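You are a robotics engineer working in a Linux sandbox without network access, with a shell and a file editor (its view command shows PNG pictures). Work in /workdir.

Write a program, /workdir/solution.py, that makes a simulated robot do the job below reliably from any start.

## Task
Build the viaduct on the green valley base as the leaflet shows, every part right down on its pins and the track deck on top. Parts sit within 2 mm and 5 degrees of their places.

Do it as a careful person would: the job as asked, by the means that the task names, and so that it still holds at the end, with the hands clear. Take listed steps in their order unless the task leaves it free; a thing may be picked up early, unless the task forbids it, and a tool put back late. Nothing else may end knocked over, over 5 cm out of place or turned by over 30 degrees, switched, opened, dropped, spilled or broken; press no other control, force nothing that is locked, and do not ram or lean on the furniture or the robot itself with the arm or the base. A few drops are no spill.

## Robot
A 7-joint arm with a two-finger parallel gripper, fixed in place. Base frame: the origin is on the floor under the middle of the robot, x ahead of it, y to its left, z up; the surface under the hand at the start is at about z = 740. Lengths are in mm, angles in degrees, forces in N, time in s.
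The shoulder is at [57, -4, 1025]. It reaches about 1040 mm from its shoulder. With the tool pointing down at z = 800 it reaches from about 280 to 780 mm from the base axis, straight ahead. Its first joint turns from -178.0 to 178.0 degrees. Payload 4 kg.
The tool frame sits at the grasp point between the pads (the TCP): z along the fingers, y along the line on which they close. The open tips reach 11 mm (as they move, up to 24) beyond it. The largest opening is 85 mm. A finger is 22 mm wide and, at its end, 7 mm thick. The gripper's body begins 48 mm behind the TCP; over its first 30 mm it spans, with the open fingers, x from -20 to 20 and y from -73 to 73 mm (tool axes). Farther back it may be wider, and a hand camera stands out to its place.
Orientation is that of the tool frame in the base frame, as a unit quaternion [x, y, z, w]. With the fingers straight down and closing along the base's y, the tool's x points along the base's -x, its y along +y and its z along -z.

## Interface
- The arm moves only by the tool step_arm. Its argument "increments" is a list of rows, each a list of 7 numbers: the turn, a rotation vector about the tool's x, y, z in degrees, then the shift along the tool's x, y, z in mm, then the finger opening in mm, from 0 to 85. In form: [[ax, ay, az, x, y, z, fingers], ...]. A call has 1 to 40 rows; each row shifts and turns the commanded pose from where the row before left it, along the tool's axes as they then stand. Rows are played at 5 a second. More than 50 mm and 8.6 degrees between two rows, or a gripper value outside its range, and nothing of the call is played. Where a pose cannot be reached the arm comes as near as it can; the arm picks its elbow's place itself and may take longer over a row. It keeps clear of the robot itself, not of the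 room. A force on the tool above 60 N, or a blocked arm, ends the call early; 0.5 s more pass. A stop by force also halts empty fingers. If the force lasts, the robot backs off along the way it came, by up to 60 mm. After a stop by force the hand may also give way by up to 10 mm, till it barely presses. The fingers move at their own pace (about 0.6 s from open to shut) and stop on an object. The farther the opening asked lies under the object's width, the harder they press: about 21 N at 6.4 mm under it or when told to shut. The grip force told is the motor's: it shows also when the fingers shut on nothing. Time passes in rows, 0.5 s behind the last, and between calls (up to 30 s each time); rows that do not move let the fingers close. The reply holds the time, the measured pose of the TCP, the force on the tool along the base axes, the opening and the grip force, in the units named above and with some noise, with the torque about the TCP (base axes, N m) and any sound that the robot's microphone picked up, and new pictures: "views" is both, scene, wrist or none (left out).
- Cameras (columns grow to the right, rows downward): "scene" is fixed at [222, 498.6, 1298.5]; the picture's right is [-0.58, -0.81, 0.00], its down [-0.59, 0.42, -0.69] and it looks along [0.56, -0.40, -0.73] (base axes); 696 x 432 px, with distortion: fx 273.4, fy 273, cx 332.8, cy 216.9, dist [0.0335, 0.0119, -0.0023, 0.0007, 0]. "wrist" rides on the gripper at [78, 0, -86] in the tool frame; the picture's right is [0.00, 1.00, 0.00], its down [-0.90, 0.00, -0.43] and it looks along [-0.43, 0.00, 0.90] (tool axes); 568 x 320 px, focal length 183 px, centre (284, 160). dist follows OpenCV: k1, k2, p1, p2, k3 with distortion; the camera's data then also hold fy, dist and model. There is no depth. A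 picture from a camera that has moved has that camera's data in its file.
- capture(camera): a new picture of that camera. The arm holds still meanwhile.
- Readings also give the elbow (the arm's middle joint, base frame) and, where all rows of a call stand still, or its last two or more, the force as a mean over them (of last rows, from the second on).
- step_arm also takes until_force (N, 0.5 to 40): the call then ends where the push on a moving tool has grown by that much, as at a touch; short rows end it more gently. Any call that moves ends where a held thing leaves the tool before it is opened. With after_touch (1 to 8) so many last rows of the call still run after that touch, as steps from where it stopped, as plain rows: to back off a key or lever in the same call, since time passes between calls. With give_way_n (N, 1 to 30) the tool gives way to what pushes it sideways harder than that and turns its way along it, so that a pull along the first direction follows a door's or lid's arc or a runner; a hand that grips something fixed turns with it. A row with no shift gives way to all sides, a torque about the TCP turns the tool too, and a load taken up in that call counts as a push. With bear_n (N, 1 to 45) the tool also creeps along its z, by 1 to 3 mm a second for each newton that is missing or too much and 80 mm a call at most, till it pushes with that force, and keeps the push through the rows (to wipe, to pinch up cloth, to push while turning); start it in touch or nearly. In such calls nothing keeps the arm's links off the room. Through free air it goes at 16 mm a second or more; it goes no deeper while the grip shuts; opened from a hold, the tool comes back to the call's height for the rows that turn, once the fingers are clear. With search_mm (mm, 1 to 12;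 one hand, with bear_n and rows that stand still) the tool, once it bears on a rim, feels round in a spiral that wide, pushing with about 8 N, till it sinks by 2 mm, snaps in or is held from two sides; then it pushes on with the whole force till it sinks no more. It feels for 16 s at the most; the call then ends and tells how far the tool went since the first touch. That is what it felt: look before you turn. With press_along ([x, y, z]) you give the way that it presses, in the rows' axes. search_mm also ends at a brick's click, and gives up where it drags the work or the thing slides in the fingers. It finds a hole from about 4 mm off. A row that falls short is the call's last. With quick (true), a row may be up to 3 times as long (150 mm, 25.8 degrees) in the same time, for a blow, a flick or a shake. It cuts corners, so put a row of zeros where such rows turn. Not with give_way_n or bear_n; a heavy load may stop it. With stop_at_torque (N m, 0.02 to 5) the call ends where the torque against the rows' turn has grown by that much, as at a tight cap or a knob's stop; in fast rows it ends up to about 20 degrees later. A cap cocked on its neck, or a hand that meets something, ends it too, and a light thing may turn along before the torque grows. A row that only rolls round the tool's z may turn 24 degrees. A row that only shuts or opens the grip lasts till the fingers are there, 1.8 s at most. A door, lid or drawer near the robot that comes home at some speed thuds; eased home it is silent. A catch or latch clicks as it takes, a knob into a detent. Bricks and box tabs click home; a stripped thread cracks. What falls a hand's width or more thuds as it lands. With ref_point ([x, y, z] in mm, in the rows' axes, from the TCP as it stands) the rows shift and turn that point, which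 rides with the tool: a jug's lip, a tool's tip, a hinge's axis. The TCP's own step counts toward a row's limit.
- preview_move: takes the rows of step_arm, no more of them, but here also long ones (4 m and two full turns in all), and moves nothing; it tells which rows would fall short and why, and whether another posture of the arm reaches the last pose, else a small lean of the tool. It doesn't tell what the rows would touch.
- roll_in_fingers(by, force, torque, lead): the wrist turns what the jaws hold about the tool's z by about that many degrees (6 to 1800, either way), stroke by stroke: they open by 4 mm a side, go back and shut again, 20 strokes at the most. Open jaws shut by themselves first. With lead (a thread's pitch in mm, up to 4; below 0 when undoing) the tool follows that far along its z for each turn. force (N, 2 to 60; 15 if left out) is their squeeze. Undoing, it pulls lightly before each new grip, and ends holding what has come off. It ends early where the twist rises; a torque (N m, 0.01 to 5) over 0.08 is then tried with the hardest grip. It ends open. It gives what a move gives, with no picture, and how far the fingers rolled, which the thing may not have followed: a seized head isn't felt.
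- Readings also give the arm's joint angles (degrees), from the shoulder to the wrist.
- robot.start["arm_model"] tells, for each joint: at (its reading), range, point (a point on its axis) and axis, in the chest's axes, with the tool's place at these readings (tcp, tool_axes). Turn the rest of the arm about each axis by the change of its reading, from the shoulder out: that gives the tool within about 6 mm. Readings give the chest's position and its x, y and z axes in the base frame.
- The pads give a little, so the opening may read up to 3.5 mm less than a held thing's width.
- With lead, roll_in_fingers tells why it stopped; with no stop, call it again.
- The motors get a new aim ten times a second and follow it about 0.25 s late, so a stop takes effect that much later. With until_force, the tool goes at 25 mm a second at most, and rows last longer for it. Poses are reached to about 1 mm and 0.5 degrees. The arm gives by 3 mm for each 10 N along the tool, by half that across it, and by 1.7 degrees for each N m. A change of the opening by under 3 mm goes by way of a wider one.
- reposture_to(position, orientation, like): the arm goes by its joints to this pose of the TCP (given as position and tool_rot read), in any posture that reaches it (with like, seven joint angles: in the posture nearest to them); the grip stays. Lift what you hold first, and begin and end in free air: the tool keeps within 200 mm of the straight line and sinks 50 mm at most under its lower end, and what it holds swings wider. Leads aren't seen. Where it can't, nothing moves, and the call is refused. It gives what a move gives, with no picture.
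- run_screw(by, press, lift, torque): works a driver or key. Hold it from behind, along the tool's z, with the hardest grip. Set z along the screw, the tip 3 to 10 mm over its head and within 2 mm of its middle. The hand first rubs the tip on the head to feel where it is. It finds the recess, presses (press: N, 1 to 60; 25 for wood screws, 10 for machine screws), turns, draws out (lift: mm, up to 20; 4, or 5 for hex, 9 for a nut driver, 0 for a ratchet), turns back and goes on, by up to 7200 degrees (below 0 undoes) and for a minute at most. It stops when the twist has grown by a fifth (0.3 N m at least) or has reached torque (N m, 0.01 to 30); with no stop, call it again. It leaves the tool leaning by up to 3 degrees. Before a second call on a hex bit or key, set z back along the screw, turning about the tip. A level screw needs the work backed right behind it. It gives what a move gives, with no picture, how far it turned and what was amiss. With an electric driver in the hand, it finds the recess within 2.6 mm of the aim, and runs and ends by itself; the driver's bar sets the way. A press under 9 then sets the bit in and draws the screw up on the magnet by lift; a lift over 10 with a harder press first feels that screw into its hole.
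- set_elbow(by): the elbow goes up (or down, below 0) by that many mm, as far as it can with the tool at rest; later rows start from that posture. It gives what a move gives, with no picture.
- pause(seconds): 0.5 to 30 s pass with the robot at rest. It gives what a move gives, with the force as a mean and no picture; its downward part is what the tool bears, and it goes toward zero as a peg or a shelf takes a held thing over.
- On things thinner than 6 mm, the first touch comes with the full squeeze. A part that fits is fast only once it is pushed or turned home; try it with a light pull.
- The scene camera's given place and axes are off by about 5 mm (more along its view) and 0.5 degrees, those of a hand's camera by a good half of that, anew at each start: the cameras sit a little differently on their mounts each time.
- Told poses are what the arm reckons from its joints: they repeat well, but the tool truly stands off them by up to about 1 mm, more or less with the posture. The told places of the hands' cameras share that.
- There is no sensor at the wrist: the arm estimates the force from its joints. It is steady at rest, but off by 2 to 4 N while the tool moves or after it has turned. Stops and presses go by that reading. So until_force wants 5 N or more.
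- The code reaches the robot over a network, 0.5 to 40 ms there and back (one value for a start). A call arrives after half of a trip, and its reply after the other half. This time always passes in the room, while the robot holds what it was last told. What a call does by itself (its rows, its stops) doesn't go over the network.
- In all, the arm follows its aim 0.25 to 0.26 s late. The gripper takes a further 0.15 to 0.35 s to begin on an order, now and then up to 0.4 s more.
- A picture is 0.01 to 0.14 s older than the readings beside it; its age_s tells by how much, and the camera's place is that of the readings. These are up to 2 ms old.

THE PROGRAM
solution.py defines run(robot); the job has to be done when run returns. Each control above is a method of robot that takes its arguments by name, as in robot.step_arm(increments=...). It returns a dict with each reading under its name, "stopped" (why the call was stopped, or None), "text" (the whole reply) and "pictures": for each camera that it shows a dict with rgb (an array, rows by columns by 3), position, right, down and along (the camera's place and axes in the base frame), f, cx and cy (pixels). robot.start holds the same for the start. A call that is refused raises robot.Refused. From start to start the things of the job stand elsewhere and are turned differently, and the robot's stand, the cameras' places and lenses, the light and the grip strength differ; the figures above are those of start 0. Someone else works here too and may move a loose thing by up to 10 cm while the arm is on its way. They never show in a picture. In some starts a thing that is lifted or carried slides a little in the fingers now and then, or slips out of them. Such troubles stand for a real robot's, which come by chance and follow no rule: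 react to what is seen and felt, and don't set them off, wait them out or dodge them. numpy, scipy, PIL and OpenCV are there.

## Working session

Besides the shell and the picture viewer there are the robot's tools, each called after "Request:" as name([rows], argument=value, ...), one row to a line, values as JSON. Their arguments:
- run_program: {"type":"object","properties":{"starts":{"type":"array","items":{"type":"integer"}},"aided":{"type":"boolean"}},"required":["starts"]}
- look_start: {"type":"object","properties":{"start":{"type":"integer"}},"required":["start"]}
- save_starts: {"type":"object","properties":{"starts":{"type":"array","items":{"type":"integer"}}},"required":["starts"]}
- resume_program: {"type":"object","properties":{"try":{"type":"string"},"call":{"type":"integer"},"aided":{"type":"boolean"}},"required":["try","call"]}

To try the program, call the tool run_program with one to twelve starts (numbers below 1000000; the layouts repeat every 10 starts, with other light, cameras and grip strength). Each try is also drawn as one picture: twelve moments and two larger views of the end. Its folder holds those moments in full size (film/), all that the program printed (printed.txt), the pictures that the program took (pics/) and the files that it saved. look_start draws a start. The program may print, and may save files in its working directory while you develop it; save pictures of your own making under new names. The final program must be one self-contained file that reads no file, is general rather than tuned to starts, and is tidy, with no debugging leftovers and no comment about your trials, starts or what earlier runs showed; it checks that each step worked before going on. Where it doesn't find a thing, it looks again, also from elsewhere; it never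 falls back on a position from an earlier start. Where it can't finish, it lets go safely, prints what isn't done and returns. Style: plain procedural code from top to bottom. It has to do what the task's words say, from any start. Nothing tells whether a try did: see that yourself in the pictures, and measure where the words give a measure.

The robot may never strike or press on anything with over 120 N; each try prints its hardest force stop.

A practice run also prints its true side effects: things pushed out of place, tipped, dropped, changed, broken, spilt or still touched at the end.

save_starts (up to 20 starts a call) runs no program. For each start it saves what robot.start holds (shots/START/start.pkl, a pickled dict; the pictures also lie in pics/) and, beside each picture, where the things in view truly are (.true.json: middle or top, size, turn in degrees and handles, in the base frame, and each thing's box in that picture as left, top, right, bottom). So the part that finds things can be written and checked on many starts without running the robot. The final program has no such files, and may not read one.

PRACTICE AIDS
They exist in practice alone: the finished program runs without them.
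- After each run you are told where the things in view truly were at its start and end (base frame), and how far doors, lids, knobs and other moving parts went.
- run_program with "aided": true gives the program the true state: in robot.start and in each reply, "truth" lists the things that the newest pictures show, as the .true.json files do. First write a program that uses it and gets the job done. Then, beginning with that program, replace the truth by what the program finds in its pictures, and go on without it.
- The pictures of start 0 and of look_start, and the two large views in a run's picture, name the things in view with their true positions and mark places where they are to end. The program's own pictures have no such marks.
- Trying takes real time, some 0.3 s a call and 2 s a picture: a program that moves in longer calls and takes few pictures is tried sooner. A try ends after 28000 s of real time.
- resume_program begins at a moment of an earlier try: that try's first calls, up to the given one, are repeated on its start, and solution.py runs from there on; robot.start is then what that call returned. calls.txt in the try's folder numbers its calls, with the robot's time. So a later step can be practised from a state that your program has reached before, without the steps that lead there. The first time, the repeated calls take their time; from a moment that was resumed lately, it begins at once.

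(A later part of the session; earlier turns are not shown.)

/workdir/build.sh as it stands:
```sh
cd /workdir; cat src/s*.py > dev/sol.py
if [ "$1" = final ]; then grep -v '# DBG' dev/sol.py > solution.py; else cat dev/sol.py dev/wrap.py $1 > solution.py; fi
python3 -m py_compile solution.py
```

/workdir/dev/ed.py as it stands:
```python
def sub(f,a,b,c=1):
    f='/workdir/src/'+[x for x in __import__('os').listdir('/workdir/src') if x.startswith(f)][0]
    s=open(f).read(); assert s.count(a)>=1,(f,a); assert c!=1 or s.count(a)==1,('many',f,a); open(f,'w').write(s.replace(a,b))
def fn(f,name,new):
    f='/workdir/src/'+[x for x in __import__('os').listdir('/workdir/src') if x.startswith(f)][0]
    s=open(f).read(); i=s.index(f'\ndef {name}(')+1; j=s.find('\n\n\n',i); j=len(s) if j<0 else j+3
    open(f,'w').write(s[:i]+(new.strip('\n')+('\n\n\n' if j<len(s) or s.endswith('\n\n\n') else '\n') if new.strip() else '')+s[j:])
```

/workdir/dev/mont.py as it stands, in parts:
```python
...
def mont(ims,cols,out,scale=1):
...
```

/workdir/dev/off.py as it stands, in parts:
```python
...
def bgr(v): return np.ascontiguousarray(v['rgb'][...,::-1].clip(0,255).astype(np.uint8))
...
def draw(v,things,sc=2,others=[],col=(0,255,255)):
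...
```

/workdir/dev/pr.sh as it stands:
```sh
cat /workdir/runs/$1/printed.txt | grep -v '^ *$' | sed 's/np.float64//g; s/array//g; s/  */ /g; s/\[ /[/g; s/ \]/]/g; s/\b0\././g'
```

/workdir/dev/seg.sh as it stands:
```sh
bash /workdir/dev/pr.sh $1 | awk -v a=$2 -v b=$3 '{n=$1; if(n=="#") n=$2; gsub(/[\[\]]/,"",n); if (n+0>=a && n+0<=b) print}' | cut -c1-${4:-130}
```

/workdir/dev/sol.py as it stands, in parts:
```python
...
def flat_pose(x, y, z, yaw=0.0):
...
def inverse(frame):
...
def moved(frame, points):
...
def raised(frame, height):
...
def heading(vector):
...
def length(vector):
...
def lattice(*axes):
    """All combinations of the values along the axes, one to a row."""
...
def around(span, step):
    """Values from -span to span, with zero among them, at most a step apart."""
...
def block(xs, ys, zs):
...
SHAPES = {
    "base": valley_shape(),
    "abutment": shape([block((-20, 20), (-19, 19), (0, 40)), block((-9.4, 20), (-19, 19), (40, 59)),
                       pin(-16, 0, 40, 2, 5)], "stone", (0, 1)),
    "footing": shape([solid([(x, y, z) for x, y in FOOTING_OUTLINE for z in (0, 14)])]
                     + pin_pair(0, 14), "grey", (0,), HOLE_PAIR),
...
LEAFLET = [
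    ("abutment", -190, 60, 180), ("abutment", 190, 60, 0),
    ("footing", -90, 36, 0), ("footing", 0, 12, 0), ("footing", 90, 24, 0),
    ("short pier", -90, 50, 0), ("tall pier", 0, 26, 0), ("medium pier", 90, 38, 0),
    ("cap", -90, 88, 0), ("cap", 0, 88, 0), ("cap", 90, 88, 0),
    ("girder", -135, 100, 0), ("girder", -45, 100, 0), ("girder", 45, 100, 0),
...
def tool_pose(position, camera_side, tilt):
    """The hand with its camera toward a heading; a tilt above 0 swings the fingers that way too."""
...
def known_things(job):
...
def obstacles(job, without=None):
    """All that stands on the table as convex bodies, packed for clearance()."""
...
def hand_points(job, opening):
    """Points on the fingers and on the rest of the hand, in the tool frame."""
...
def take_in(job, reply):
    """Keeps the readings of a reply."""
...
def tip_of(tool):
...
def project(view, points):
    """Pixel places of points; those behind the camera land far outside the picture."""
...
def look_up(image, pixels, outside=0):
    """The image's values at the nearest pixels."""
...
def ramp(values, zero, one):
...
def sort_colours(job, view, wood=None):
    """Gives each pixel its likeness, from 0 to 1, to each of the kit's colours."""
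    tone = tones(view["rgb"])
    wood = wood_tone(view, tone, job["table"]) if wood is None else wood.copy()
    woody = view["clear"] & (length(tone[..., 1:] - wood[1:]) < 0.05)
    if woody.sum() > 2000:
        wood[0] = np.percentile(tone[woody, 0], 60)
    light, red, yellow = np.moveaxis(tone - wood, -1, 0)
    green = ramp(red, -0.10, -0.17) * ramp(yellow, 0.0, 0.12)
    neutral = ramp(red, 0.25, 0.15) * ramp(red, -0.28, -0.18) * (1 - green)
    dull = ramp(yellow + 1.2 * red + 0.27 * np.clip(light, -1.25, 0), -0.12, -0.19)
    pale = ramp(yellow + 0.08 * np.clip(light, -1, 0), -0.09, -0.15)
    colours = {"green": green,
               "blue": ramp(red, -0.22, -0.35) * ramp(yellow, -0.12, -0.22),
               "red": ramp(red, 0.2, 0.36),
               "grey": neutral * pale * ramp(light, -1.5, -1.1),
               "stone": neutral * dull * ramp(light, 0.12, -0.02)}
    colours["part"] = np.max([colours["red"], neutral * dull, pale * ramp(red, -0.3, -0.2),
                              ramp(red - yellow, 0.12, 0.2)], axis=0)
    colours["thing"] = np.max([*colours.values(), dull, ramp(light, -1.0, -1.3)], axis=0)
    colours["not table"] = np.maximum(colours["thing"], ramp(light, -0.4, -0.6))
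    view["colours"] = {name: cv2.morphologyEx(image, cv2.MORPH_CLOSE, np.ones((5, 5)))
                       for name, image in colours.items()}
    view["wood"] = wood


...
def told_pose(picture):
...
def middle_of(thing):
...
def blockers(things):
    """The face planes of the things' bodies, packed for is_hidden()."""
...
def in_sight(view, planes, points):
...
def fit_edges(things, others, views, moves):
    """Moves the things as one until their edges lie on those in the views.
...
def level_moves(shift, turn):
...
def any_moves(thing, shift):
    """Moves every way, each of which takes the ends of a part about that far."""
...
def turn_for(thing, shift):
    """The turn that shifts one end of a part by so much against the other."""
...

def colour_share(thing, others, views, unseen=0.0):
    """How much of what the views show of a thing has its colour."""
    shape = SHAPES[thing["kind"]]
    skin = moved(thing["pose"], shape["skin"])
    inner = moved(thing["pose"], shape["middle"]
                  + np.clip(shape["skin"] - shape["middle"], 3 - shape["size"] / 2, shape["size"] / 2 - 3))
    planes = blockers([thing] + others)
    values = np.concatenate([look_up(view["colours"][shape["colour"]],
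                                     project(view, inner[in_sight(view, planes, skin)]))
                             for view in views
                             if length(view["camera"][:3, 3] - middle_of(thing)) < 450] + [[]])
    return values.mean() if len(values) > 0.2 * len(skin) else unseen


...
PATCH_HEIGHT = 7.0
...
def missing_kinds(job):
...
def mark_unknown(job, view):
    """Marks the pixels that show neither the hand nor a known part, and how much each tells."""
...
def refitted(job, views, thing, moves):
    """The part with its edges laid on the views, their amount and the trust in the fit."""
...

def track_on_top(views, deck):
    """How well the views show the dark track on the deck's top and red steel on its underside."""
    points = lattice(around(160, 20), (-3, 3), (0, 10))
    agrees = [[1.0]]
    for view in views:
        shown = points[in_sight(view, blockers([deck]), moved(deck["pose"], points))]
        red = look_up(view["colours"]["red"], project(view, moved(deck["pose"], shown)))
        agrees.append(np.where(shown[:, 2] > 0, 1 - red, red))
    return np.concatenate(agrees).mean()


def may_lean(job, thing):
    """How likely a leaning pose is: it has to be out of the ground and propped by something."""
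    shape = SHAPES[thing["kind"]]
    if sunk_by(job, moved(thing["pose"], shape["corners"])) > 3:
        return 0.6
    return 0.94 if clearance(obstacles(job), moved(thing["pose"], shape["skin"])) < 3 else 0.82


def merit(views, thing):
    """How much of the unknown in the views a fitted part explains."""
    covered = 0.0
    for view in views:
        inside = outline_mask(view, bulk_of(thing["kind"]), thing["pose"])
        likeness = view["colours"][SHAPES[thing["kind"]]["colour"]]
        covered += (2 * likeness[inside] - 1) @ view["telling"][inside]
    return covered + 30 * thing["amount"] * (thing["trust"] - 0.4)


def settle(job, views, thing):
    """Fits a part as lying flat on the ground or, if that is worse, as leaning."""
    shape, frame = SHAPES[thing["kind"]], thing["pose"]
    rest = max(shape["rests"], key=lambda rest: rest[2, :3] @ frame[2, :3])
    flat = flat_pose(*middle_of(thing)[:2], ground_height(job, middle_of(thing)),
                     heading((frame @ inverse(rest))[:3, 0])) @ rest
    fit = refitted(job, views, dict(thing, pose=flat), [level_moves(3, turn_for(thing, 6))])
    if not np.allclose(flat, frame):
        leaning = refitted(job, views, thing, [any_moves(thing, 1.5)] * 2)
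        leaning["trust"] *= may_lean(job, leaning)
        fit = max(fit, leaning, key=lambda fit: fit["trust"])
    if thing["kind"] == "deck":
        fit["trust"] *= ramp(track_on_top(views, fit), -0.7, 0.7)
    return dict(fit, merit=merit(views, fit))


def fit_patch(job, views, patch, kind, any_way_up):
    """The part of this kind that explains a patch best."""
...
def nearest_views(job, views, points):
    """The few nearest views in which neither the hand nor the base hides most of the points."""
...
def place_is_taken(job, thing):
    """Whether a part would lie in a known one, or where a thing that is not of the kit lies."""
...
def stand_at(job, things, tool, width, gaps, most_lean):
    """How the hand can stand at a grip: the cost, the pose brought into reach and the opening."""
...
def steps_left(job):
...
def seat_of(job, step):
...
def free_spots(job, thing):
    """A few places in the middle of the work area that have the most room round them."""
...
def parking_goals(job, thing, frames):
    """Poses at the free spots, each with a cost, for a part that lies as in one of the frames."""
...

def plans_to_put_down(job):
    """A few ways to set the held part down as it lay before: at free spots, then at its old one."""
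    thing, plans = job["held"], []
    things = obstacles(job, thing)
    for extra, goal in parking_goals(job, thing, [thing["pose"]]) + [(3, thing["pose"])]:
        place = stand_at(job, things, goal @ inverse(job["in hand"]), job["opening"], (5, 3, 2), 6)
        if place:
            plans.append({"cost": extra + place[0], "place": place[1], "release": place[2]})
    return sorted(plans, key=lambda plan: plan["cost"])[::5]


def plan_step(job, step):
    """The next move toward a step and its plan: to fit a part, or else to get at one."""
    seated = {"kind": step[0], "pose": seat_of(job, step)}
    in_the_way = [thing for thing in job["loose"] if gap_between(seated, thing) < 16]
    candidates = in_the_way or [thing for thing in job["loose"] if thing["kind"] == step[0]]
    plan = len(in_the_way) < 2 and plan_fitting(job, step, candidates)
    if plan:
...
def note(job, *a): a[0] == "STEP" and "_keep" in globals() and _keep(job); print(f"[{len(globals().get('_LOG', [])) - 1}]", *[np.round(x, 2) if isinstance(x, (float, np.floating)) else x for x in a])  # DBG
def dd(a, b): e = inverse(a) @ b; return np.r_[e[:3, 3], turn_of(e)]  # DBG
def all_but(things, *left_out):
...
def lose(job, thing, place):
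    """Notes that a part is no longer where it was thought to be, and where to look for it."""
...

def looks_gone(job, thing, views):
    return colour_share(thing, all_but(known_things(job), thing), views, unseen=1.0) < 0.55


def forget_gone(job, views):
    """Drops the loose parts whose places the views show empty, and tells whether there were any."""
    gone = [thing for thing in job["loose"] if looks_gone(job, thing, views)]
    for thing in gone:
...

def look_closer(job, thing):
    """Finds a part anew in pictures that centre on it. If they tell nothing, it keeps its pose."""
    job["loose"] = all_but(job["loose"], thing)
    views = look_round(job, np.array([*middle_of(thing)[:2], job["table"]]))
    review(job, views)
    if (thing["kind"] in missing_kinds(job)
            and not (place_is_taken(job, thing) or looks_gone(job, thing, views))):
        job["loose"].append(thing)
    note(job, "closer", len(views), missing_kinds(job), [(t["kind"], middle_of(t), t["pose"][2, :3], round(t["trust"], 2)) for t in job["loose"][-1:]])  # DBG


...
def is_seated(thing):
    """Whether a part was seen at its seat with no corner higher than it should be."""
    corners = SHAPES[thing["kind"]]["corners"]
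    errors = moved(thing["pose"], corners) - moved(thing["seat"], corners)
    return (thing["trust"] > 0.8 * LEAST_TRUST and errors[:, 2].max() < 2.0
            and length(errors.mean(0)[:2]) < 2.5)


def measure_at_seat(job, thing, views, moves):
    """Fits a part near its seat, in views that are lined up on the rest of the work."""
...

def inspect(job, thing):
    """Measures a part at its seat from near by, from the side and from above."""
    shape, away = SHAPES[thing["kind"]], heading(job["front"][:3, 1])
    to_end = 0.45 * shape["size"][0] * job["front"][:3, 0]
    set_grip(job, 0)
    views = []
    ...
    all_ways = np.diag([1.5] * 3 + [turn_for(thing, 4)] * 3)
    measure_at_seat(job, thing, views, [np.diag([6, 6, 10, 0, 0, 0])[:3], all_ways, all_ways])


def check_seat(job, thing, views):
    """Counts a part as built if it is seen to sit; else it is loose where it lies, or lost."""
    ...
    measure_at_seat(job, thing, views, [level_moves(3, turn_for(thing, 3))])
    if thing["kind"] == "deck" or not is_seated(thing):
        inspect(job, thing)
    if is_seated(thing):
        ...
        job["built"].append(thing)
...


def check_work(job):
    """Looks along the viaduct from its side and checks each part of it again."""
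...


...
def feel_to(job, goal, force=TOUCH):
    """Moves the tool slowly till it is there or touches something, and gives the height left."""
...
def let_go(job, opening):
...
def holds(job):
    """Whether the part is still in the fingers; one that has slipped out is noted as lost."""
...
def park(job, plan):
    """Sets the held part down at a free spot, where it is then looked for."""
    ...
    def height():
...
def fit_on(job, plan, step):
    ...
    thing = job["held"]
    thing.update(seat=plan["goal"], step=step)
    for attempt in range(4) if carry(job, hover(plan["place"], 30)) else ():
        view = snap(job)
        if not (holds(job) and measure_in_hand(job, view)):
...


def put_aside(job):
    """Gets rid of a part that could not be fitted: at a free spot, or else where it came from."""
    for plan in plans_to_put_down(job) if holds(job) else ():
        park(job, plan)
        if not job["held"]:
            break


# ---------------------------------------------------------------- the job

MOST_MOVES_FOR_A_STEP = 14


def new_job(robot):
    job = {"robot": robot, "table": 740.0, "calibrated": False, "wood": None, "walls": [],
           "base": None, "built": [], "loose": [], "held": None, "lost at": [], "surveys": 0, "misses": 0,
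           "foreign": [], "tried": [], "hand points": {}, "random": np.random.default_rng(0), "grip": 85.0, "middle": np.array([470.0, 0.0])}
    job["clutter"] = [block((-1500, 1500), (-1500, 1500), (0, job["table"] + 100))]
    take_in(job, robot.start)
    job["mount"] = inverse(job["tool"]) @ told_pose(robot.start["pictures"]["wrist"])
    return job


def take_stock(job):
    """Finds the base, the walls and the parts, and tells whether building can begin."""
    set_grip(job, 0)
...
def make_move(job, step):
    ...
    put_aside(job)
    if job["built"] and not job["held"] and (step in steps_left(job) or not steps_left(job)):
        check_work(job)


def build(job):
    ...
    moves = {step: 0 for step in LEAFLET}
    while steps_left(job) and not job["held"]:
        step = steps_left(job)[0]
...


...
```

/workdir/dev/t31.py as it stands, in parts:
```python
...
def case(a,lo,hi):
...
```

```bash
cd /workdir; bash dev/seg.sh 024_start75 690 850 | grep -vE "seated.*True|^\[[0-9]*\] (look|hand|slide)" | cut -c1-170; bash dev/seg.sh 024_start77 715 900 | grep -vE "seated.*True|^\[[0-9]*\] (look|hand|slide)" | cut -c1-170; bash dev/seg.sh 024_start70 520 720 | grep -vE "seated.*True|^\[[0-9]*\] (look|hand)" | cut -c1-170
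```

```text
[692] grip 29.0 29.2
[696] TESTDROP deck [2. -1. 179.]
[697] SLIPPED [769. 40.5 918.9]
[700] seated? deck [-.01 -1.38 . . . -.39] False .55 .0
[709] route 0 [900, 860, 922]
[723] CHECK 4
[723] seated? girder [.69 -.62 . . . -1.08] False .53 .29
[735] seated? girder [-.54 -2.57 13.09 2.77 .67 -.7] False .66 .19
[735] seated? girder [-.21 .49 . . . -.39] False .5 .29
[742] route 0 [913, 860, 874]
[745] route 0 [900, 860, 913]
[749] seated? girder [1.4 -3.82 7.75 .55 .79 -.45] False .61 .17
[749] seated? deck [-1.24 -3.95 . . . -.3] False .44 .44
[759] route 0 [900, 860, 922]
[776] searched 0 ['girder', 'girder'] []
[790] searched 0 ['girder', 'girder'] []
[802] searched 0 ['girder', 'girder'] []
[830] surveyed 14 ['girder', 'girder'] []
[830] STEP ('girder', 45) None None
[717] grip 28.8 29.2
[722] TESTDROP deck [. -1. 166.]
[723] SLIPPED [769.5 -7.7 906.8]
[726] seated? deck [. -2.17 . . . .09] False .42 .0
[739] seated? deck [.9 5.74 -2.71 1.98 -.81 .] False .48 .44
[749] CHECK 4
[749] seated? girder [-.1 .21 . . . .13] False .52 .18
[773] searched 0 [] [('deck', ([858.23, -42.63, 748.55]), ([., ., 1.]), (.47))]
[773] STEP ('deck', 0) None None
[802] surveyed 14 ['deck'] []
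[802] STEP ('deck', 0) None None
[831] surveyed 14 [] [('deck', ([831.44, -52.07, 748.55]), ([., ., 1.]), (.43))]
[831] STEP ('deck', 0) None None
[860] surveyed 14 [] [('deck', ([880.97, 588.1 , 748.55]), ([., ., 1.]), (.5))]
[870] closer 5 [] [('deck', ([881.21, 615.94, 748.55]), ([., ., 1.]), (.44))]
[870] STEP ('deck', 0) None None
[899] surveyed 14 ['deck'] []
[899] STEP ('deck', 0) None None
[522] TESTDROP deck [-3. -. 171.]
[523] SLIPPED [770.1 -53.7 910.3]
[526] seated? deck [-2.23 -1.52 . . . .18] False .43 .0
[538] seated? deck [.17 -4.08 -2.88 -.75 .07 .15] False .53 .51
[548] CHECK 4
[549] STEP ('deck', 0) fit ('deck', ([767., -57.]), ([-., -., 1.]), (2.0))
[558] grip 23.6 29.2
[562] slide .25 .51 .47
[566] parked 6.98
[581] CHECK 4
[581] seated? girder [-1.05 -2.88 . . . -2.1] False .29 .02
[594] seated? girder [-.8 5.46 -4.37 -.46 -.25 -.18] False .27 .0
[594] seated? girder [-1.12 2.59 . . . 1.59] False .27 .02
[604] route 0 [874, 860, 916]
[607] seated? girder [-2.2 -5.34 -4.11 .32 -2.32 .25] False .24 .0
[618] searched 1 [] [('girder', ([535.35, 181.73, 747.8]), ([., ., 1.]), (.93))]
[628] closer 5 [] [('deck', ([635.61, -86.36, 748.3]), ([., ., 1.]), (.79))]
[628] STEP ('girder', -45) fit ('girder', ([520., 158.]), ([., ., 1.]), (1.9))
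[635] grip 22.9 23.2
[640] slide 1.0 .57 .55
[643] lowered [. .] 2.9 [.06 .05 2.9 .16 -.18 -.01] [-1.4, 1.0, 1.3]
[646] slide .0 .54 .51
[649] lowered [-.7 .64] 3.71 [-.77 -.89 3.71 .08 -.1 .19] [-1.1, .8, .2]
[652] slide .0 .46 .43
[655] lowered [.1 -1.1] 3.01 [.81 -.11 3.01 .08 -.58 .01] [-1.7, 1.3, -.9]
[658] slide -.25 .53 .5
[661] lowered [.76 .99] 3.45 [-1.93 .34 3.45 .4 -.26 -.01] [-.7, 1.1, .1]
[666] parked 1.95
[680] CHECK 4
[691] GONE girder [535.35 181.73 747.8] .03
[691] searched 1 [] [('girder', ([489.96, 103.51, 747.8]), ([., ., 1.]), (.84))]
[701] closer 5 [] [('girder', ([490.12, 103.63, 747.8]), ([., ., 1.]), (.93))]
[701] STEP ('girder', -45) fit ('girder', ([492., -227.]), ([., ., 1.]), (.5))
[708] grip 22.9 23.2
[713] slide -.25 .82 .74
[716] lowered [. .] -.45 [-.49 .12 -.45 .24 . .31] [-.7, .2, 3.6]
[720] STEP ('girder', 45) fit ('girder', ([490., 104.]), ([., ., 1.]), (.7))
```

```bash
cd /workdir; for r in runs/02[34]*; do r=${r##*/}; bash dev/pr.sh $r | grep "seated? deck" | grep -v '\. \. \. ' | sed "s/^/$r /" | cut -c1-110; done; cd dev; export OMP_NUM_THREADS=1; cat > t39.py <<'EOF'
from t31 import *
ims=[]
for a,lo,hi in (('024_start70:520',527,538),('024_start75:690',701,713),('024_start77:715',727,739)):
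    job,views=case(a,lo,hi); print(len(views))
    ims+=[bgr(v)[:240,84:484] for v in views]
mont(ims,4,'../tmp/a.png',.85)
EOF
python3 t39.py
```

```text
023_start60 [438] seated? deck [-.72 .97 .14 1.38 -.1 -.14] True .61 .61
023_start60 [461] seated? deck [-.86 1.02 .21 1.52 -.13 -.13] True .61 .61
023_start61 [387] seated? deck [.81 -.64 .48 -.98 .05 .07] True .77 .77
023_start61 [411] seated? deck [.93 -.74 .51 -1.01 .05 .06] True .77 .77
023_start62 [373] seated? deck [-.92 .25 .41 .92 -.06 -.06] True .79 .79
023_start62 [399] seated? deck [-.82 .44 .29 .91 -.07 -.04] True .79 .79
023_start63 [409] seated? deck [-.09 .24 .27 1.29 .02 .04] True .74 .74
023_start63 [431] seated? deck [-.15 .24 .46 1.2 .01 .04] True .73 .73
023_start64 [396] seated? deck [.67 -.01 .55 -1.22 .06 -.03] True .78 .78
023_start64 [420] seated? deck [.88 .01 .68 -1.24 .06 -.04] True .78 .78
023_start65 [557] seated? deck [.19 -.83 .06 -1.67 .13 -.03] True .61 .61
023_start65 [584] seated? deck [.25 -.71 .17 -1.59 .19 .] True .62 .62
023_start66 [420] seated? deck [-.03 .99 .09 1.34 -.05 -.13] True .71 .71
023_start66 [443] seated? deck [-.11 1.11 .09 1.59 -.06 -.12] True .7 .7
023_start67 [422] seated? deck [-.62 .25 .5 .81 -. -.14] True .83 .83
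023_start67 [445] seated? deck [-.68 .35 .47 .87 -.03 -.14] True .84 .84
023_start68 [486] seated? deck [-.2 -.61 .42 -.74 -.04 .17] True .82 .82
023_start68 [512] seated? deck [-.08 -.62 .41 -.67 .06 .12] True .82 .82
023_start69 [438] seated? deck [.67 -.28 .31 -.97 .05 -.02] True .67 .67
023_start69 [462] seated? deck [.83 -.12 .71 -.9 -.01 .03] True .67 .67
024_start70 [538] seated? deck [.17 -4.08 -2.88 -.75 .07 .15] False .53 .51
024_start70 [770] seated? deck [-.64 -.15 .61 .71 -.01 -.13] True .83 .83
024_start70 [792] seated? deck [-.49 -.06 .71 .78 . -.12] True .82 .82
024_start73 [578] seated? deck [.1 -4.42 1.2 -.01 .17 .15] False .46 .43
024_start73 [652] seated? deck [-.61 -.19 -.12 -.99 -.05 .17] True .77 .77
024_start73 [674] seated? deck [-.56 -.22 .13 -1.03 -.06 .22] True .77 .77
024_start74 [692] seated? deck [.17 -3.94 1.87 .01 .06 -.08] False .49 .45
024_start74 [797] seated? deck [-.08 .38 .4 .76 -.08 -.28] True .81 .81
024_start74 [822] seated? deck [-.08 .57 .31 .85 -.03 -.25] True .81 .81
024_start75 [713] seated? deck [-.95 1.32 -8.09 .26 .63 -.45] True .6 .6
024_start75 [763] seated? deck [-1.36 .77 -8.32 -.73 .67 -.44] True .59 .59
024_start76 [488] seated? deck [-.27 4.34 -2.75 .44 .02 -.14] False .41 .36
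024_start76 [553] seated? deck [.64 -.94 .28 -1.6 . -.2] True .66 .66
024_start76 [576] seated? deck [.69 -.82 .46 -1.38 .04 -.18] True .65 .65
024_start77 [739] seated? deck [.9 5.74 -2.71 1.98 -.81 .] False .48 .44
4
4
4
```

View /workdir/tmp/a.png

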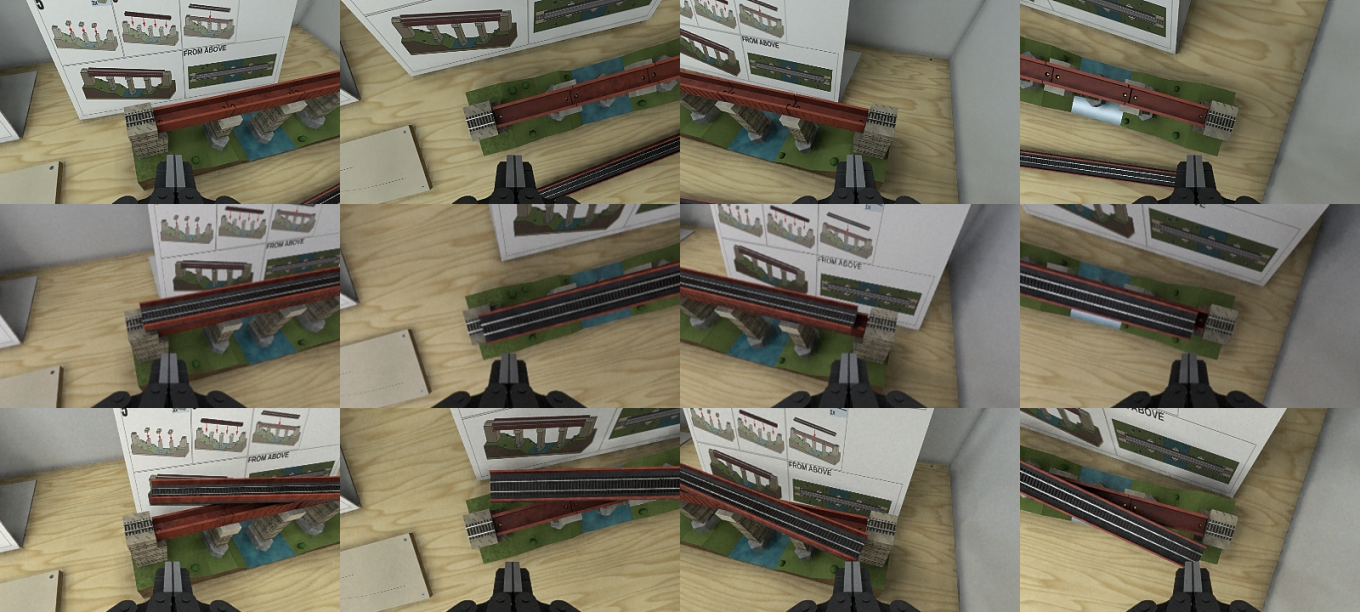

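```bash
cd /workdir/dev; export OMP_NUM_THREADS=1; cat > t39.py <<'EOF'
from t31 import *
ims=[]
def tops(job): return np.concatenate([moved(t["pose"], lattice(around(42, 3), [-3,3], [16 + PATCH_HEIGHT])) for t in job["built"] if t["kind"] == "girder"])
for a,lo,hi in (('024_start70:520',527,538),('024_start75:690',701,713),('024_start77:715',727,739),('024_start75:690',764,776),('024_start77:715',762,773),('024_start77:715',774,802),('024_start75:690',803,830)):
    job,views=case(a,lo,hi); job['loose']=[]; t0=time.time()
    for v in views: mark_unknown(job,v)
    vs=nearest_views(job,views,tops(job)[::7])
    x=fit_patch(job,vs,tops(job),'deck',True)
    print(a,len(views),len(vs),dd(seat_of(job,LEAFLET[-1]),x['pose']),x['pose'][2,:3],round(x['trust'],2),round(x['merit']),place_is_taken(job,x),round(time.time()-t0))
    ims+=[cv2.resize(draw(v,[x],2,known_things(job)),None,fx=.3,fy=.3,interpolation=cv2.INTER_AREA) for v in (vs*4)[:4]]
mont(ims,4,'../tmp/a.png',1)
EOF
python3 t39.py
```

```text
024_start70:520 4 4 [-200.3   102.97   32.93   37.29  165.24  -48.96] [-0.18 -0.51 -0.84] 0.08 -2136 False 4
024_start75:690 4 4 [18.24 -6.37  8.87  5.82  0.89 -0.63] [-0.02  0.1   0.99] 0.56 8475 True 3
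024_start77:715 4 4 [ 1.89 50.98 -8.56 20.17  3.07  2.17] [-0.05  0.35  0.94] 0.23 1795 False 3
024_start75:690 5 4 [ 23.64   1.69  17.9   -4.51 -77.94 161.78] [-0.04 -0.78  0.62] 0.38 8430 False 4
024_start77:715 5 3 [ 0.21 -1.76  8.24  3.2   1.55 -8.45] [-0.03  0.05  1.  ] 0.5 16085 False 3
024_start77:715 14 2 [-12.06   0.21   2.13  -3.28  -3.89 171.31] [-0.03 -0.05  1.  ] 0.6 11785 True 3
024_start75:690 14 2 [-60.84 -29.85 -11.47 -10.26 146.83  91.14] [-0.16  0.88 -0.44] 0.57 7256 True 2
```

```bash
cd /workdir/dev; export OMP_NUM_THREADS=1; cat > t39.py <<'EOF'
from t31 import *
ims=[]
for a,lo,hi in (('024_start70:520',527,538),('024_start75:690',701,713),('024_start77:715',727,739),('024_start75:690',750,763),('024_start76:470',474,488),('024_start76:530',541,553)):
    job,views=case(a,lo,hi); job['loose']=[]; t0=time.time(); seat=seat_of(job,LEAFLET[-1])
    fits=[]
    for x,y,yaw in lattice(around(24,24),(0,),around(12,3)):
        t={'kind':'deck','pose':seat@flat_pose(x,y,7,yaw)}
        f=refitted(job,views,t,[level_moves(14,2)]); f['trust']*=ramp(track_on_top(views, f), 0, 0.9); fits.append(f)
    fits.sort(key=lambda f:-f['trust'])
    print(a,len(views),round(time.time()-t0))
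    for x in fits[:3]: print('   ',dd(seat,x['pose']),round(x['trust'],2),round(track_on_top(views,x),2))
    x=refitted(job,views,fits[0],[any_moves(fits[0],1.5)]*2);print('  >',dd(seat,x['pose']),round(x['trust'],2))
EOF
python3 t39.py
```

```text
024_start70:520 4 4
    [ 1.53  4.12  7.    0.    0.   -4.7 ] 0.13 0.44
    [ -0.69  -9.74   7.     0.     0.   -12.  ] 0.13 0.59
    [-28.94  -8.8    7.     0.     0.   -12.01] 0.12 0.62
  > [ 1.37  4.36  6.38 -0.31  0.13 -4.7 ] 0.27
024_start75:690 4 4
    [ 0.94 -4.41  7.    0.    0.   -1.83] 0.48 1.0
    [ 3.87 -4.38  7.    0.    0.   -1.82] 0.47 1.0
    [-21.22  -4.05   7.     0.     0.    -1.82] 0.46 1.0
  > [ 1.04 -4.18  6.98 -3.77 -0.66 -1.75] 0.52
024_start77:715 4 3
    [  4.97  -4.42   7.     0.     0.   -10.02] 0.58 0.92
    [  2.96  -4.05   7.     0.     0.   -10.04] 0.57 0.92
    [ 19.04  -6.92   7.     0.     0.   -10.02] 0.54 0.95
  > [ 4.76 -4.4   6.96 -0.19  0.35 -9.98] 0.6
024_start75:690 4 3
    [-22.72  -6.97   7.     0.     0.    -0.51] 0.51 0.94
    [ 0.01 -7.17  7.    0.    0.   -0.52] 0.5 0.93
    [23.69 -7.39  7.    0.    0.   -0.53] 0.49 0.94
  > [-22.91  -6.88  10.47   0.88   0.82  -0.61] 0.67
024_start76:470 5 5
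    [ 27.21   2.78   7.     0.     0.   -12.41] 0.11 0.62
    [ -1.52  -5.35   7.     0.     0.   -10.69] 0.11 0.52
    [ 0.52  4.26  7.    0.    0.   -5.14] 0.11 0.47
  > [ 27.45   3.77   7.14   4.42  -0.42 -12.43] 0.18
024_start76:530 4 5
    [-0.5   0.51  7.    0.    0.   -0.02] 0.46 1.0
    [-23.63   0.57   7.     0.     0.    -0.05] 0.44 1.0
    [-0.52  0.09  7.    0.    0.    0.55] 0.43 1.0
  > [-0.48 -0.26  7.94  5.11  0.1  -0.13] 0.53
```

```bash
cd /workdir; for r in runs/0{12,13,17,18,23,24}*; do r=${r##*/}; bash dev/pr.sh $r | grep "seated?" | grep -v deck | grep True | grep -v '\. \. \. ' | sed "s/^/$r /" | cut -c1-110; done | head -40; for r in runs/0{12,13,17,18}*; do r=${r##*/}; bash dev/pr.sh $r | grep "seated? deck" | grep -v '\. \. \. ' | awk '{print $6}' ; done | sort -n | tr '\n' ' '
```

```text
024_start72 [362] seated? girder [-.85 -.63 -5.1 -.54 8.8 -.1] True .9 .9
024_start72 [426] seated? girder [-.78 -.77 -4.99 -.73 8.77 -.08] True .9 .9
024_start72 [478] seated? girder [-.77 -.78 -4.99 -.79 8.74 -.08] True .91 .91
024_start72 [549] seated? girder [-1.26 -.45 -5.14 -.7 8.92 .01] True .91 .91
024_start72 [620] seated? girder [-1.52 .53 -5.33 -.63 8.94 .28] True .92 .92
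024_start72 [750] seated? girder [-1.51 2.05 -5.15 -.36 8.87 2.15] True .92 .92
024_start77 [759] seated? girder [.25 1.02 .85 2.16 .08 -.07] True .68 .45
-.32 -.29 -. .05 .09 .11 .12 .14 .16 .18 .19 .19 .21 .23 .25 .27 .27 .27 .28 .29 .3 .3 .32 .34 .34 .35 .36 .38 .41 .42 .43 .45 .51 .52 .58 .63 .77 .94 
```

```bash
cd /workdir; for r in runs/0{18,23,24}*; do r=${r##*/}; bash dev/pr.sh $r | grep "seated?" | grep -v deck | grep True | grep  '\. \. \. ' | awk -v r=$r '{print $NF, $(NF-1), $3, r}'; done | sort -n > tmp/q.txt; wc -l tmp/q.txt; head -40 tmp/q.txt | tr '\n' ';'; awk '$1<0.5' tmp/q.txt | wc -l;  awk '$1<0.55' tmp/q.txt | wc -l
```

```text
1539 tmp/q.txt
.36 .53 girder 024_start77;.44 .62 pier 024_start75;.46 .5 girder 024_start72;.47 .72 girder 024_start75;.48 .69 pier 023_start60;.5 .68 pier 018_start50;.5 .69 abutment 024_start77;.51 .51 abutment 023_start60;.51 .56 cap 024_start72;.51 .63 pier 023_start65;.51 .76 pier 018_start54;.52 .52 abutment 023_start65;.52 .66 pier 023_start65;.53 .53 abutment 023_start65;.53 .65 footing 023_start60;.54 .54 abutment 018_start59;.54 .54 abutment 023_start65;.54 .56 pier 024_start76;.54 .62 footing 024_start76;.54 .64 pier 024_start76;.54 .66 footing 023_start69;.55 .55 abutment 023_start65;.55 .55 abutment 023_start65;.55 .57 pier 024_start76;.55 .62 footing 018_start59;.55 .67 pier 024_start76;.55 .68 footing 023_start66;.55 .7 pier 023_start60;.56 .56 abutment 024_start76;.56 .56 pier 024_start76;.56 .57 abutment 024_start76;.56 .57 pier 023_start60;.56 .62 footing 024_start76;.56 .63 footing 018_start50;.56 .63 footing 018_start59;.56 .67 pier 023_start60;.57 .57 abutment 018_start59;.57 .57 abutment 018_start59;.57 .57 abutment 024_start75;.57 .58 abutment 024_start76;5
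21
```

```bash
cd /workdir/dev; cat > e11.py <<'EOF'
from ed import *
sub('s4','''    colours["not table"] = np.maximum(colours["thing"], ramp(light, -0.4, -0.6))
''','''    colours["not table"] = np.maximum(colours["thing"], ramp(light, -0.4, -0.6))
    colours["shade"] = neutral * ramp(light, -0.3, -0.45) * ramp(light, -1.5, -1.1)
''')
fn('s7','track_on_top','')
sub('s7','''    if thing["kind"] == "deck":
        fit["trust"] *= ramp(track_on_top(views, fit), -0.7, 0.7)
''','')
fn('s5','colour_share','''
def track_on_top(views, deck):
    """How well the views show the dark track on the deck's top and red steel on its underside."""
    points = lattice(around(160, 20), (-3, 3), (0, 10))
    agrees = [[1.0]]
    for view in views:
        shown = points[in_sight(view, blockers([deck]), moved(deck["pose"], points))]
        red = look_up(view["colours"]["red"], project(view, moved(deck["pose"], shown)))
        agrees.append(np.where(shown[:, 2] > 0, 1 - red, red))
    return np.concatenate(agrees).mean()


def colour_share(thing, others, views, unseen=0.0):
    """How much of what the views show of a thing has its colour.

    A grey face that is in shade takes on the tint of the table, so mere shade counts for it too.
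    """
    shape, planes = SHAPES[thing["kind"]], blockers([thing] + others)
    inset = shape["size"] / 2 - 3
    skin, inner = (moved(thing["pose"], points) for points in (
        shape["skin"], np.clip(shape["skin"], shape["middle"] - inset, shape["middle"] + inset)))
    values = []
    for view in views:
        if length(view["camera"][:3, 3] - middle_of(thing)) < 450:
            pixels = project(view, inner[in_sight(view, planes, skin)])
            own, shade = (look_up(view["colours"][name], pixels)
                          for name in (shape["colour"], "shade"))
            values.extend(np.maximum(own, 0.7 * shade) if shape["colour"] == "grey" else own)
    if len(values) <= 0.2 * len(skin):
        return unseen
    track = track_on_top(views, thing) if thing["kind"] == "deck" else 1.0
    return np.mean(values) * ramp(track, -0.7, 0.7)
''')
fn('s9','looks_gone','''
def looks_gone(job, thing, views):
    """Whether the views show neither the colour nor the edges of a part at its place."""
    others = all_but(known_things(job), thing)
    return (colour_share(thing, others, views, unseen=1.0) < 0.55
            and fit_edges([thing], others, views, level_moves(1.5, 1))[1] < 0.62)
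''')
sub('s9','''    """Whether a part was seen at its seat with no corner higher than it should be."""''','''    """Whether a part was seen at its seat with each corner at its proper height."""''')
sub('s9','''errors[:, 2].max() < 2.0''','''np.abs(errors[:, 2]).max() < 2.0''')
sub('s9','''    measure_at_seat(job, thing, views, [np.diag([6, 6, 10, 0, 0, 0])[:3], all_ways, all_ways])
''','''    measure_at_seat(job, thing, views, [np.diag([6, 6, 10, 0, 0, 0])[:3], all_ways, all_ways])
    if thing["kind"] == "deck" and not is_seated(thing):
        try_on_girders(job, thing, views)
''')
sub('s9','''def inspect(job, thing):''','''def try_on_girders(job, deck, views):
    """Takes the deck to lie loose on top of the girders if that suits the views better."""
    fits = [dict(deck)]
    for x, yaw in lattice(around(24, 24), around(15, 3)):
        deck["pose"] = deck["seat"] @ flat_pose(x, 0, 7, yaw)
        fits.append(refitted(job, views, deck, [level_moves(14, 2), any_moves(deck, 1)]))
    deck.update(max(fits, key=lambda fit: fit["trust"]))
    note(job, "  on girders?", dd(deck["seat"], deck["pose"]), deck["trust"])  # DBG


def inspect(job, thing):''')
sub('s9','''    if thing["kind"] == "deck" or not is_seated(thing):
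        inspect''','''    if thing["kind"] == "deck" or thing["trust"] < 0.5 or not is_seated(thing):
        inspect''')
sub('s9','''def check_work(job):''','''def check_open_seats(job):
    """Looks whether parts that are nowhere to be found are at their seats after all."""
    for step in steps_left(job):
        if step[0] in missing_kinds(job):
            check_seat(job, {"kind": step[0], "step": step, "seat": seat_of(job, step)}, [])
    job["lost at"] = []


def check_work(job):''')
sub('s9','''        look_closer(job, thing)
    job["lost at"] = []
''','''        look_closer(job, thing)
    check_open_seats(job)
''')
fn('s8','plans_to_put_down','''
def plans_to_put_down(job):
    """A few ways to set the held part down: as it lay before or, failing that, as it hangs."""
    thing, plans = job["held"], []
    things = obstacles(job, thing)
    tools = [(extra, goal @ inverse(job["in hand"]))
             for extra, goal in parking_goals(job, thing, [thing["pose"]]) + [(3, thing["pose"])]]
    tools += [(9, tool_pose(spot, heading(spot), 0)) for spot in free_spots(job, thing)]
    points = np.concatenate([hand_points(job, job["opening"])[0] + (0, 0, 2),
                             moved(job["in hand"], SHAPES[thing["kind"]]["corners"])])
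    for extra, tool in tools:
        tool = raised(tool, max(job["table"] - moved(tool, points)[:, 2].min(), 0))
        place = stand_at(job, things, tool, job["opening"], (5, 3, 2), 6)
        if place:
            plans.append({"cost": extra + place[0], "place": place[1], "release": place[2]})
    return sorted(plans, key=lambda plan: plan["cost"])[::1 + len(plans) // 8]
''')
fn('s9','put_aside','''
def put_aside(job):
    """Gets rid of a part that could not be fitted: at a free spot, or else on what is under it."""
    for plan in plans_to_put_down(job) if holds(job) else ():
        if job["held"]:
            park(job, plan)
    if job["held"]:
        feel_to(job, raised(job["tool"], job["table"] - tip_of(job["tool"])[2]))
        lose(job, job["held"], tip_of(job["tool"]))
        let_go(job, min(job["opening"] + 8, 85))
''')
sub('s9','MOST_MOVES_FOR_A_STEP = 14','MOST_MOVES_FOR_A_STEP = 18')
sub('s9','''    if job["built"] and not job["held"] and (step''','''    if job["built"] and (step''')
sub('s9','''    while steps_left(job) and not job["held"]:''','''    while steps_left(job):''')
EOF
python3 e11.py; cd ..; bash build.sh; cd dev; cat t32.py; cat t37.py; cat mkx.py
```

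```text
# initial stock on recorded surveys
from t31 import *
for r in sys.argv[2:]:
    job=getjob(r+':'+str(min(pickle.load(open(f'../runs/{r}/jobs.pkl','rb'))))); n=min(pickle.load(open(f'../runs/{r}/jobs.pkl','rb')))
    job,views=case(f'{r}:{n}',1,n); views=views[-14:]
    old=job['loose']; job['loose']=[]
    t=time.time(); find_parts(job,views,sys.argv[1]=='1'); t=time.time()-t
    bad=[]
    for o in old:
        m=min(job['loose'],key=lambda x:length(middle_of(x)-middle_of(o)))
        e=inverse(o['pose'])@m['pose']; a=length(turn_of(e))
        if o['kind']!='abutment': a=min(a,length(turn_of(e@flat_pose(0,0,0,180))))
        if m['kind']!=o['kind'] or length(e[:3,3])>1.5 or a>3: bad.append((o['kind'],middle_of(o).round(),round(o['trust'],2),m['kind'],e[:3,3],turn_of(e),round(m['trust'],2)))
    print(r,round(t),missing_kinds(job),round(min(x['trust'] for x in job['loose']),2),bad,np.sort([x['alike'] for x in job['loose']])[-4:],flush=True)
# all recorded searches followed by a STEP: new finder against the recorded result
from t31 import *
import re
sol.note=lambda *a:None
for r in sys.argv[1:]:
    txt=open(f'../runs/{r}/printed.txt').read(); log=getlog(r); J=pickle.load(open(f'../runs/{r}/jobs.pkl','rb'))
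    for m in re.finditer(r'\[(\d+)\] searched (\d) \[\]',txt):
        n,k=int(m[1]),int(m[2])
        if n not in J: continue
        job=getjob(f'{r}:{n}'); idx=[i for i in range(n+1) if isinstance(log[i][2],dict) and log[i][2].get('pictures')][-k:]
        views=[getview(job,log,i) for i in idx]; o=job['loose'].pop(); old=list(job['loose'])
        t=time.time(); review(job,views); new=all_but(job['loose'],*old); gone=all_but(old,*job['loose'])
        x=min(new,key=lambda x:length(middle_of(x)-middle_of(o))) if new else None
        sym=(lambda v:v if o['kind']=='abutment' else np.r_[np.abs(v[:2]),v[2]])
        same=x and x['kind']==o['kind'] and length(middle_of(x)-middle_of(o))<2 and length(sym(x['pose'][2,:3])-sym(o['pose'][2,:3]))<.03 and x['pose'][:3,2]@o['pose'][:3,2]>.98
        f=lambda x:x and (x['kind'][:5],middle_of(x).round(),x['pose'][2,:3],x['pose'][:2,2].round(1),round(x['trust'],2))
        if same and not gone: print('.',end='',flush=True)
        else: print(f'\n{r}:{n}',f(o),'->',same or f(x),[(g['kind'][:5],middle_of(g)[:2].round()) for g in gone],missing_kinds(job),flush=True)
from off import *
n=int(sys.argv[1]); D={}
for a in sys.argv[2:]:
    r,i,*k=a.split(':'); job=getjob(r+':'+i)
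    if k: job['loose']=job['loose'][:-1]
    D[tuple(np.round(getlog(r)[int(i)][2]['position']).tolist())]=emb(job)
open('x.py','w').write(f'''
_D={D!r}
def _run(robot):
    job=_restore(robot,_D[min(_D,key=lambda p:length(np.array(p)-robot.start['position']))])
    global LEAFLET, steps_left
    todo=steps_left(job)[:{n}]
    for k in range(14):
        if any(s in steps_left(job) for s in todo) and not job['held']: make_move(job,steps_left(job)[0])
''')
```

```bash
cd /workdir/dev; export OMP_NUM_THREADS=1; python3 - <<'EOF'
from ed import *
sub('s9','''        if step[0] in missing_kinds(job):
            check_seat(''','''        if step in job["begun"] and step[0] in missing_kinds(job):
            check_seat(''')
sub('s9','''    thing.update(seat=plan["goal"], step=step)
''','''    thing.update(seat=plan["goal"], step=step)
    job["begun"].add(step)
''')
fn('s9','new_job','''
def new_job(robot):
    """All that is known of the robot, the room and the parts."""
    job = {"robot": robot, "grip": 85.0, "hand points": {}, "random": np.random.default_rng(0),
           "table": 740.0, "middle": np.array([470.0, 0.0]), "calibrated": False, "wood": None,
           "walls": [], "foreign": [], "base": None, "built": [], "loose": [], "held": None,
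           "lost at": [], "surveys": 0, "begun": set(), "tried": [], "misses": 0}
    job["clutter"] = [block((-1500, 1500), (-1500, 1500), (0, job["table"] + 100))]
    take_in(job, robot.start)
    job["mount"] = inverse(job["tool"]) @ told_pose(robot.start["pictures"]["wrist"])
    return job
''')
EOF
cd ..; bash build.sh; cd dev; sed -i "s/,np.sort(\[x\['alike'\] for x in job\['loose'\]\])\[-4:\]//" t32.py
(python3 t32.py 0 023_start6{0,1,2,3,4} > ../tmp/o1.txt 2>&1 &  python3 t32.py 0 023_start6{5,6,7,8,9} > ../tmp/o2.txt 2>&1; wait); cat ../tmp/o1.txt ../tmp/o2.txt | cut -c1-250
cat > t39.py <<'EOF'
from t31 import *
for a,lo,hi in (('024_start70:520',527,538),('024_start75:690',701,713),('024_start77:715',727,739),('024_start75:690',750,763),('024_start76:470',476,488),('024_start76:530',541,553)):
    job,views=case(a,lo,hi); t0=time.time(); seat=seat_of(job,LEAFLET[-1]); thing={'kind':'deck','seat':seat}; job['loose']=[thing]
    all_ways = np.diag([1.5] * 3 + [turn_for(thing, 4)] * 3)
    measure_at_seat(job, thing, views, [np.diag([6, 6, 10, 0, 0, 0])[:3], all_ways, all_ways])
    try_on_girders(job,thing,views); print(a,round(time.time()-t0))
    if thing['trust']>.45:
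        m,p=plan_step(job,LEAFLET[-1]); print(m,p and p['cost'])
job,views=case('024_start71:567',568,571); t=job['loose'][-1]; print(colour_share(t,[],views),looks_gone(job,t,views))
EOF
python3 t39.py
```

```text
023_start60 25 [] 0.52 []
023_start61 30 [] 0.64 []
023_start62 20 [] 0.64 []
023_start63 20 [] 0.6 []
023_start64 22 [] 0.6 []
023_start65 30 [] 0.54 []
023_start66 29 [] 0.59 []
023_start67 24 [] 0.71 []
023_start68 29 [] 0.71 []
023_start69 24 [] 0.6 []
[-1]   seated? deck [ 0.17 -4.08 -2.88 -0.75  0.07  0.15] False 0.53 0.26
[-1]   on girders? [ 0.17 -4.08 -2.88 -0.75  0.07  0.15] 0.26
024_start70:520 10
[-1]   seated? deck [ 0.95 -1.33 -8.08 -0.29 -0.63 -0.45] False 0.6 0.59
[-1]   on girders? [ 0.95 -1.33 -8.08 -0.29 -0.63 -0.45] 0.59
024_start75:690 9
fit 3.0674480471429106
[-1]   seated? deck [-0.75 -5.76 -2.66 -2.    0.8   0.01] False 0.48 0.37
[-1]   on girders? [ 4.85 -4.37  6.91 -0.08  0.3  -9.99] 0.59
024_start77:715 12
fit 1.7377634192405527
[-1]   seated? deck [ 1.4  -0.97 -8.48 -0.09 -0.7  -0.46] False 0.59 0.58
[-1]   on girders? [ 0.2  -6.94  9.8   1.61  0.57 -0.63] 0.65
024_start75:690 12
fit 1.0338612780404361
[-1]   seated? deck [-0.03 -4.9   1.24 -1.07  0.11 -0.11] False 0.41 0.19
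[-1]   on girders? [-0.03 -4.9   1.24 -1.07  0.11 -0.11] 0.19
024_start76:470 11
[-1]   seated? deck [-0.64  0.94  0.28  1.59  0.   -0.2 ] True 0.66 0.66
[-1]   on girders? [-0.64  0.94  0.28  1.59  0.   -0.2 ] 0.66
024_start76:530 11
fit 0.9585686711875121
0.7633410096168518 False
```

```bash
cd /workdir/dev; export OMP_NUM_THREADS=1; python3 - <<'EOF'
from ed import *
sub('s9','''    deck.update(max(fits, key=lambda fit: fit["trust"]))
''','''    deck.update(max((fit for fit in fits if fit["pose"][2, 3] > deck["seat"][2, 3] - 2),
                    key=lambda fit: fit["trust"]))
''')
EOF
cd ..; bash build.sh; cd dev; python3 t39.py | sed -n 4,7p; cd ..; bash dev/seg.sh 024_start77 170 345 | grep -vE "seated.*True|^\[[0-9]*\] (look|hand)" | cut -c1-150;  bash dev/seg.sh 024_start77 345 720 | grep -E "park|shove|BAD|NO|GONE" | cut -c1-150;
```

```text
[-1]   seated? deck [ 0.95 -1.33 -8.08 -0.29 -0.63 -0.45] False 0.6 0.59
[-1]   on girders? [ 1.01 -4.64  7.51 -3.86 -0.35 -1.53] 0.53
024_start75:690 10
fit 4.6235598684285195
# 174 reposture_to 368.6 the held thing left the tool; the commanded pose is now the measured one {}
[175] SLIPPED [764.9 81.6 874.6]
[178] seated? pier [.5 .85 . . . -.99] False .3 .2
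[195] seated? pier [-4.09 .56 -2.47 -1.31 -.15 -.38] False .31 .26
[206] CHECK 4
[217] searched 0 [] [('short pier', ([793.78, 20.9 , 762.82]), ([1. , -.03, -.05]), (.77))]
[217] STEP ('short pier', -90) park ('short pier', ([794., 21.]), ([1. , -. , -.1]), (7.9))
[224] grip 48.4 48.75
[230] parked 2.56
[244] CHECK 4
[255] searched 0 [] [('short pier', ([431.06, 213.07, 749.05]), ([-1., ., .]), (.75))]
[255] STEP ('short pier', -90) park ('short pier', ([431., 213.]), ([-1., ., .]), (3.0))
[262] grip 32.0 32.0
[268] parked 1.86
[272] route 0 [850, 900, 875]
[282] CHECK 4
[293] searched 0 [] [('short pier', ([429.28, 211.04, 759.05]), ([., ., 1.]), (.69))]
[293] STEP ('short pier', -90) fit ('short pier', ([429., 211.]), ([., ., 1.]), (.3))
[300] grip 18.0 18.0
# 304 reposture_to 655.4 the held thing left the tool; the commanded pose is now the measured one {'heard': 'thud'}
# 304 POSTURE [7. 70. -. 16. . 93. -7.] [11.7, 47.6, -10.3, 65.0, 6.6, 68.2, 74.0]
[305] SLIPPED [629. 180.5 883.1]
[316] CHECK 4
[327] searched 0 [] [('short pier', ([560.14, 203.65, 759.05]), ([., ., 1.]), (.79))]
[327] STEP ('short pier', -90) fit ('short pier', ([560., 204.]), ([., ., 1.]), (.2))
[334] grip 18.0 18.0
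[340] slide .0 .79 .61
[341] lowered [. .] -.19 [.29 -.2 -.19 .07 .34 -.1] [-2.7, -.2, 6.5]
[345] STEP ('tall pier', 0) fit ('tall pier', ([422., -115.]), ([., ., 1.]), (.3))
[406] BAD GRIP
[457] STEP ('cap', 90) shove ('cap', ([769., -254.]), ([., ., 1.]), (4.0))
[493] STEP ('cap', 90) shove ('cap', ([742., -245.]), ([., ., 1.]), (2.9))
[605] parked 4.46
[666] parked 1.6
```

```bash
cd /workdir; grep -n -v '# DBG' src/*.py | awk -F: '{l=$0; sub(/^[^:]*:[^:]*:/,"",l); if (length(l)>100) print $1":"$2": "l}'; python3 -m pyflakes dev/sol.py 2>&1 | head; python3 - <<'EOF'
import re
s=''.join(l for l in open('/workdir/dev/sol.py') if '# DBG' not in l)
for n in set(re.findall(r'^def (\w+)',s,re.M)+re.findall(r'^([A-Z_]+)\b',s,re.M)):
    if len(re.findall(r'\b'+n+r'\b',s))<2: print('unused',n)
EOF
```

```text
src/s3_move.py:150:         before, joints = joints, joints if np.allclose(clear, tool) else nearest_posture(clear, joints)
src/s3_move.py:189:         if last in unreached and (len(chain) == 1 or swing_is_free(job, things, *joints[chain[-2:]])):
src/s4_camera.py:114:     view = {"tool": job["tool"], "camera": told_pose(picture), "opening": job["opening"], "rgb": rgb,
src/s4_camera.py:219:         result = least_squares(mismatch, np.clip(values, -0.9 * limits, 0.9 * limits), args=(matches,),
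src/s5_fit.py:65:     where = offsets + PROFILE_STEP * (after - before) / np.maximum(4 * size - 2 * (before + after), 1e-6)
src/s7_find.py:89:     """The picture's edges as complex numbers: their strength, and twice the angle of their normal."""
src/s7_find.py:111:     points = np.float32(np.c_[np.r_[edges[:, :3], edges[:, :3] + unit(edges[:, 3:6])], np.ones(120)])
src/s7_find.py:150:     sunk = sunk_by(job, shape["corners"] @ frames[:, :3, :3].swapaxes(1, 2) + frames[:, None, :3, 3])
src/s7_find.py:169:         tries = np.concatenate([frames, shaken(job, kind, np.tile(frames, (15, 1, 1)), amount, any_way_up)])
src/s7_find.py:221:     best = climb(job, views, kind, frames, np.geomspace(6, 0.8, 18 if any_way_up else 8), any_way_up)[0]
src/s7_find.py:293:     job["clutter"] = bodies_at([block((x, x + tile), ys, (0, 30)) for x, *ys in strips], job["front"])
src/s8_plan.py:214:     plan = best_plan(job, thing, grips, parking_goals(job, thing, better), limit + 3) if better else None
src/s8_plan.py:220:     """Where a part at this point is best shoved to: along the base, past its end or to the middle."""
src/s8_plan.py:230:     """The shut hand, turned as given, with its tips low behind a part; and how high they touch it."""
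src/s9_run.py:222:     """A pose over the loose parts from which the camera sees what is to come between the fingers."""
src/s9_run.py:271:             "points": moved(inverse(view["tool"]), points), "edges": edge_patterns(view, [points])[0]}
src/s9_run.py:282:     askew = likeness([raised(view["tool"], -drop) @ turned_about(pose((x, 0, 0)), (x, 0, 15), (0, tilt, 0))
src/s9_run.py:297:     job["in hand"] = inverse(view["tool"]) @ part["pose"] @ pose(error[:3, 3] / 2, turn_of(error) / 2)
src/s9_run.py:423:         seat = sight_work(job, view, [dict(thing, pose=view["tool"] @ job["in hand"])]) @ plan["goal"]
python3.13: No module named pyflakes
```

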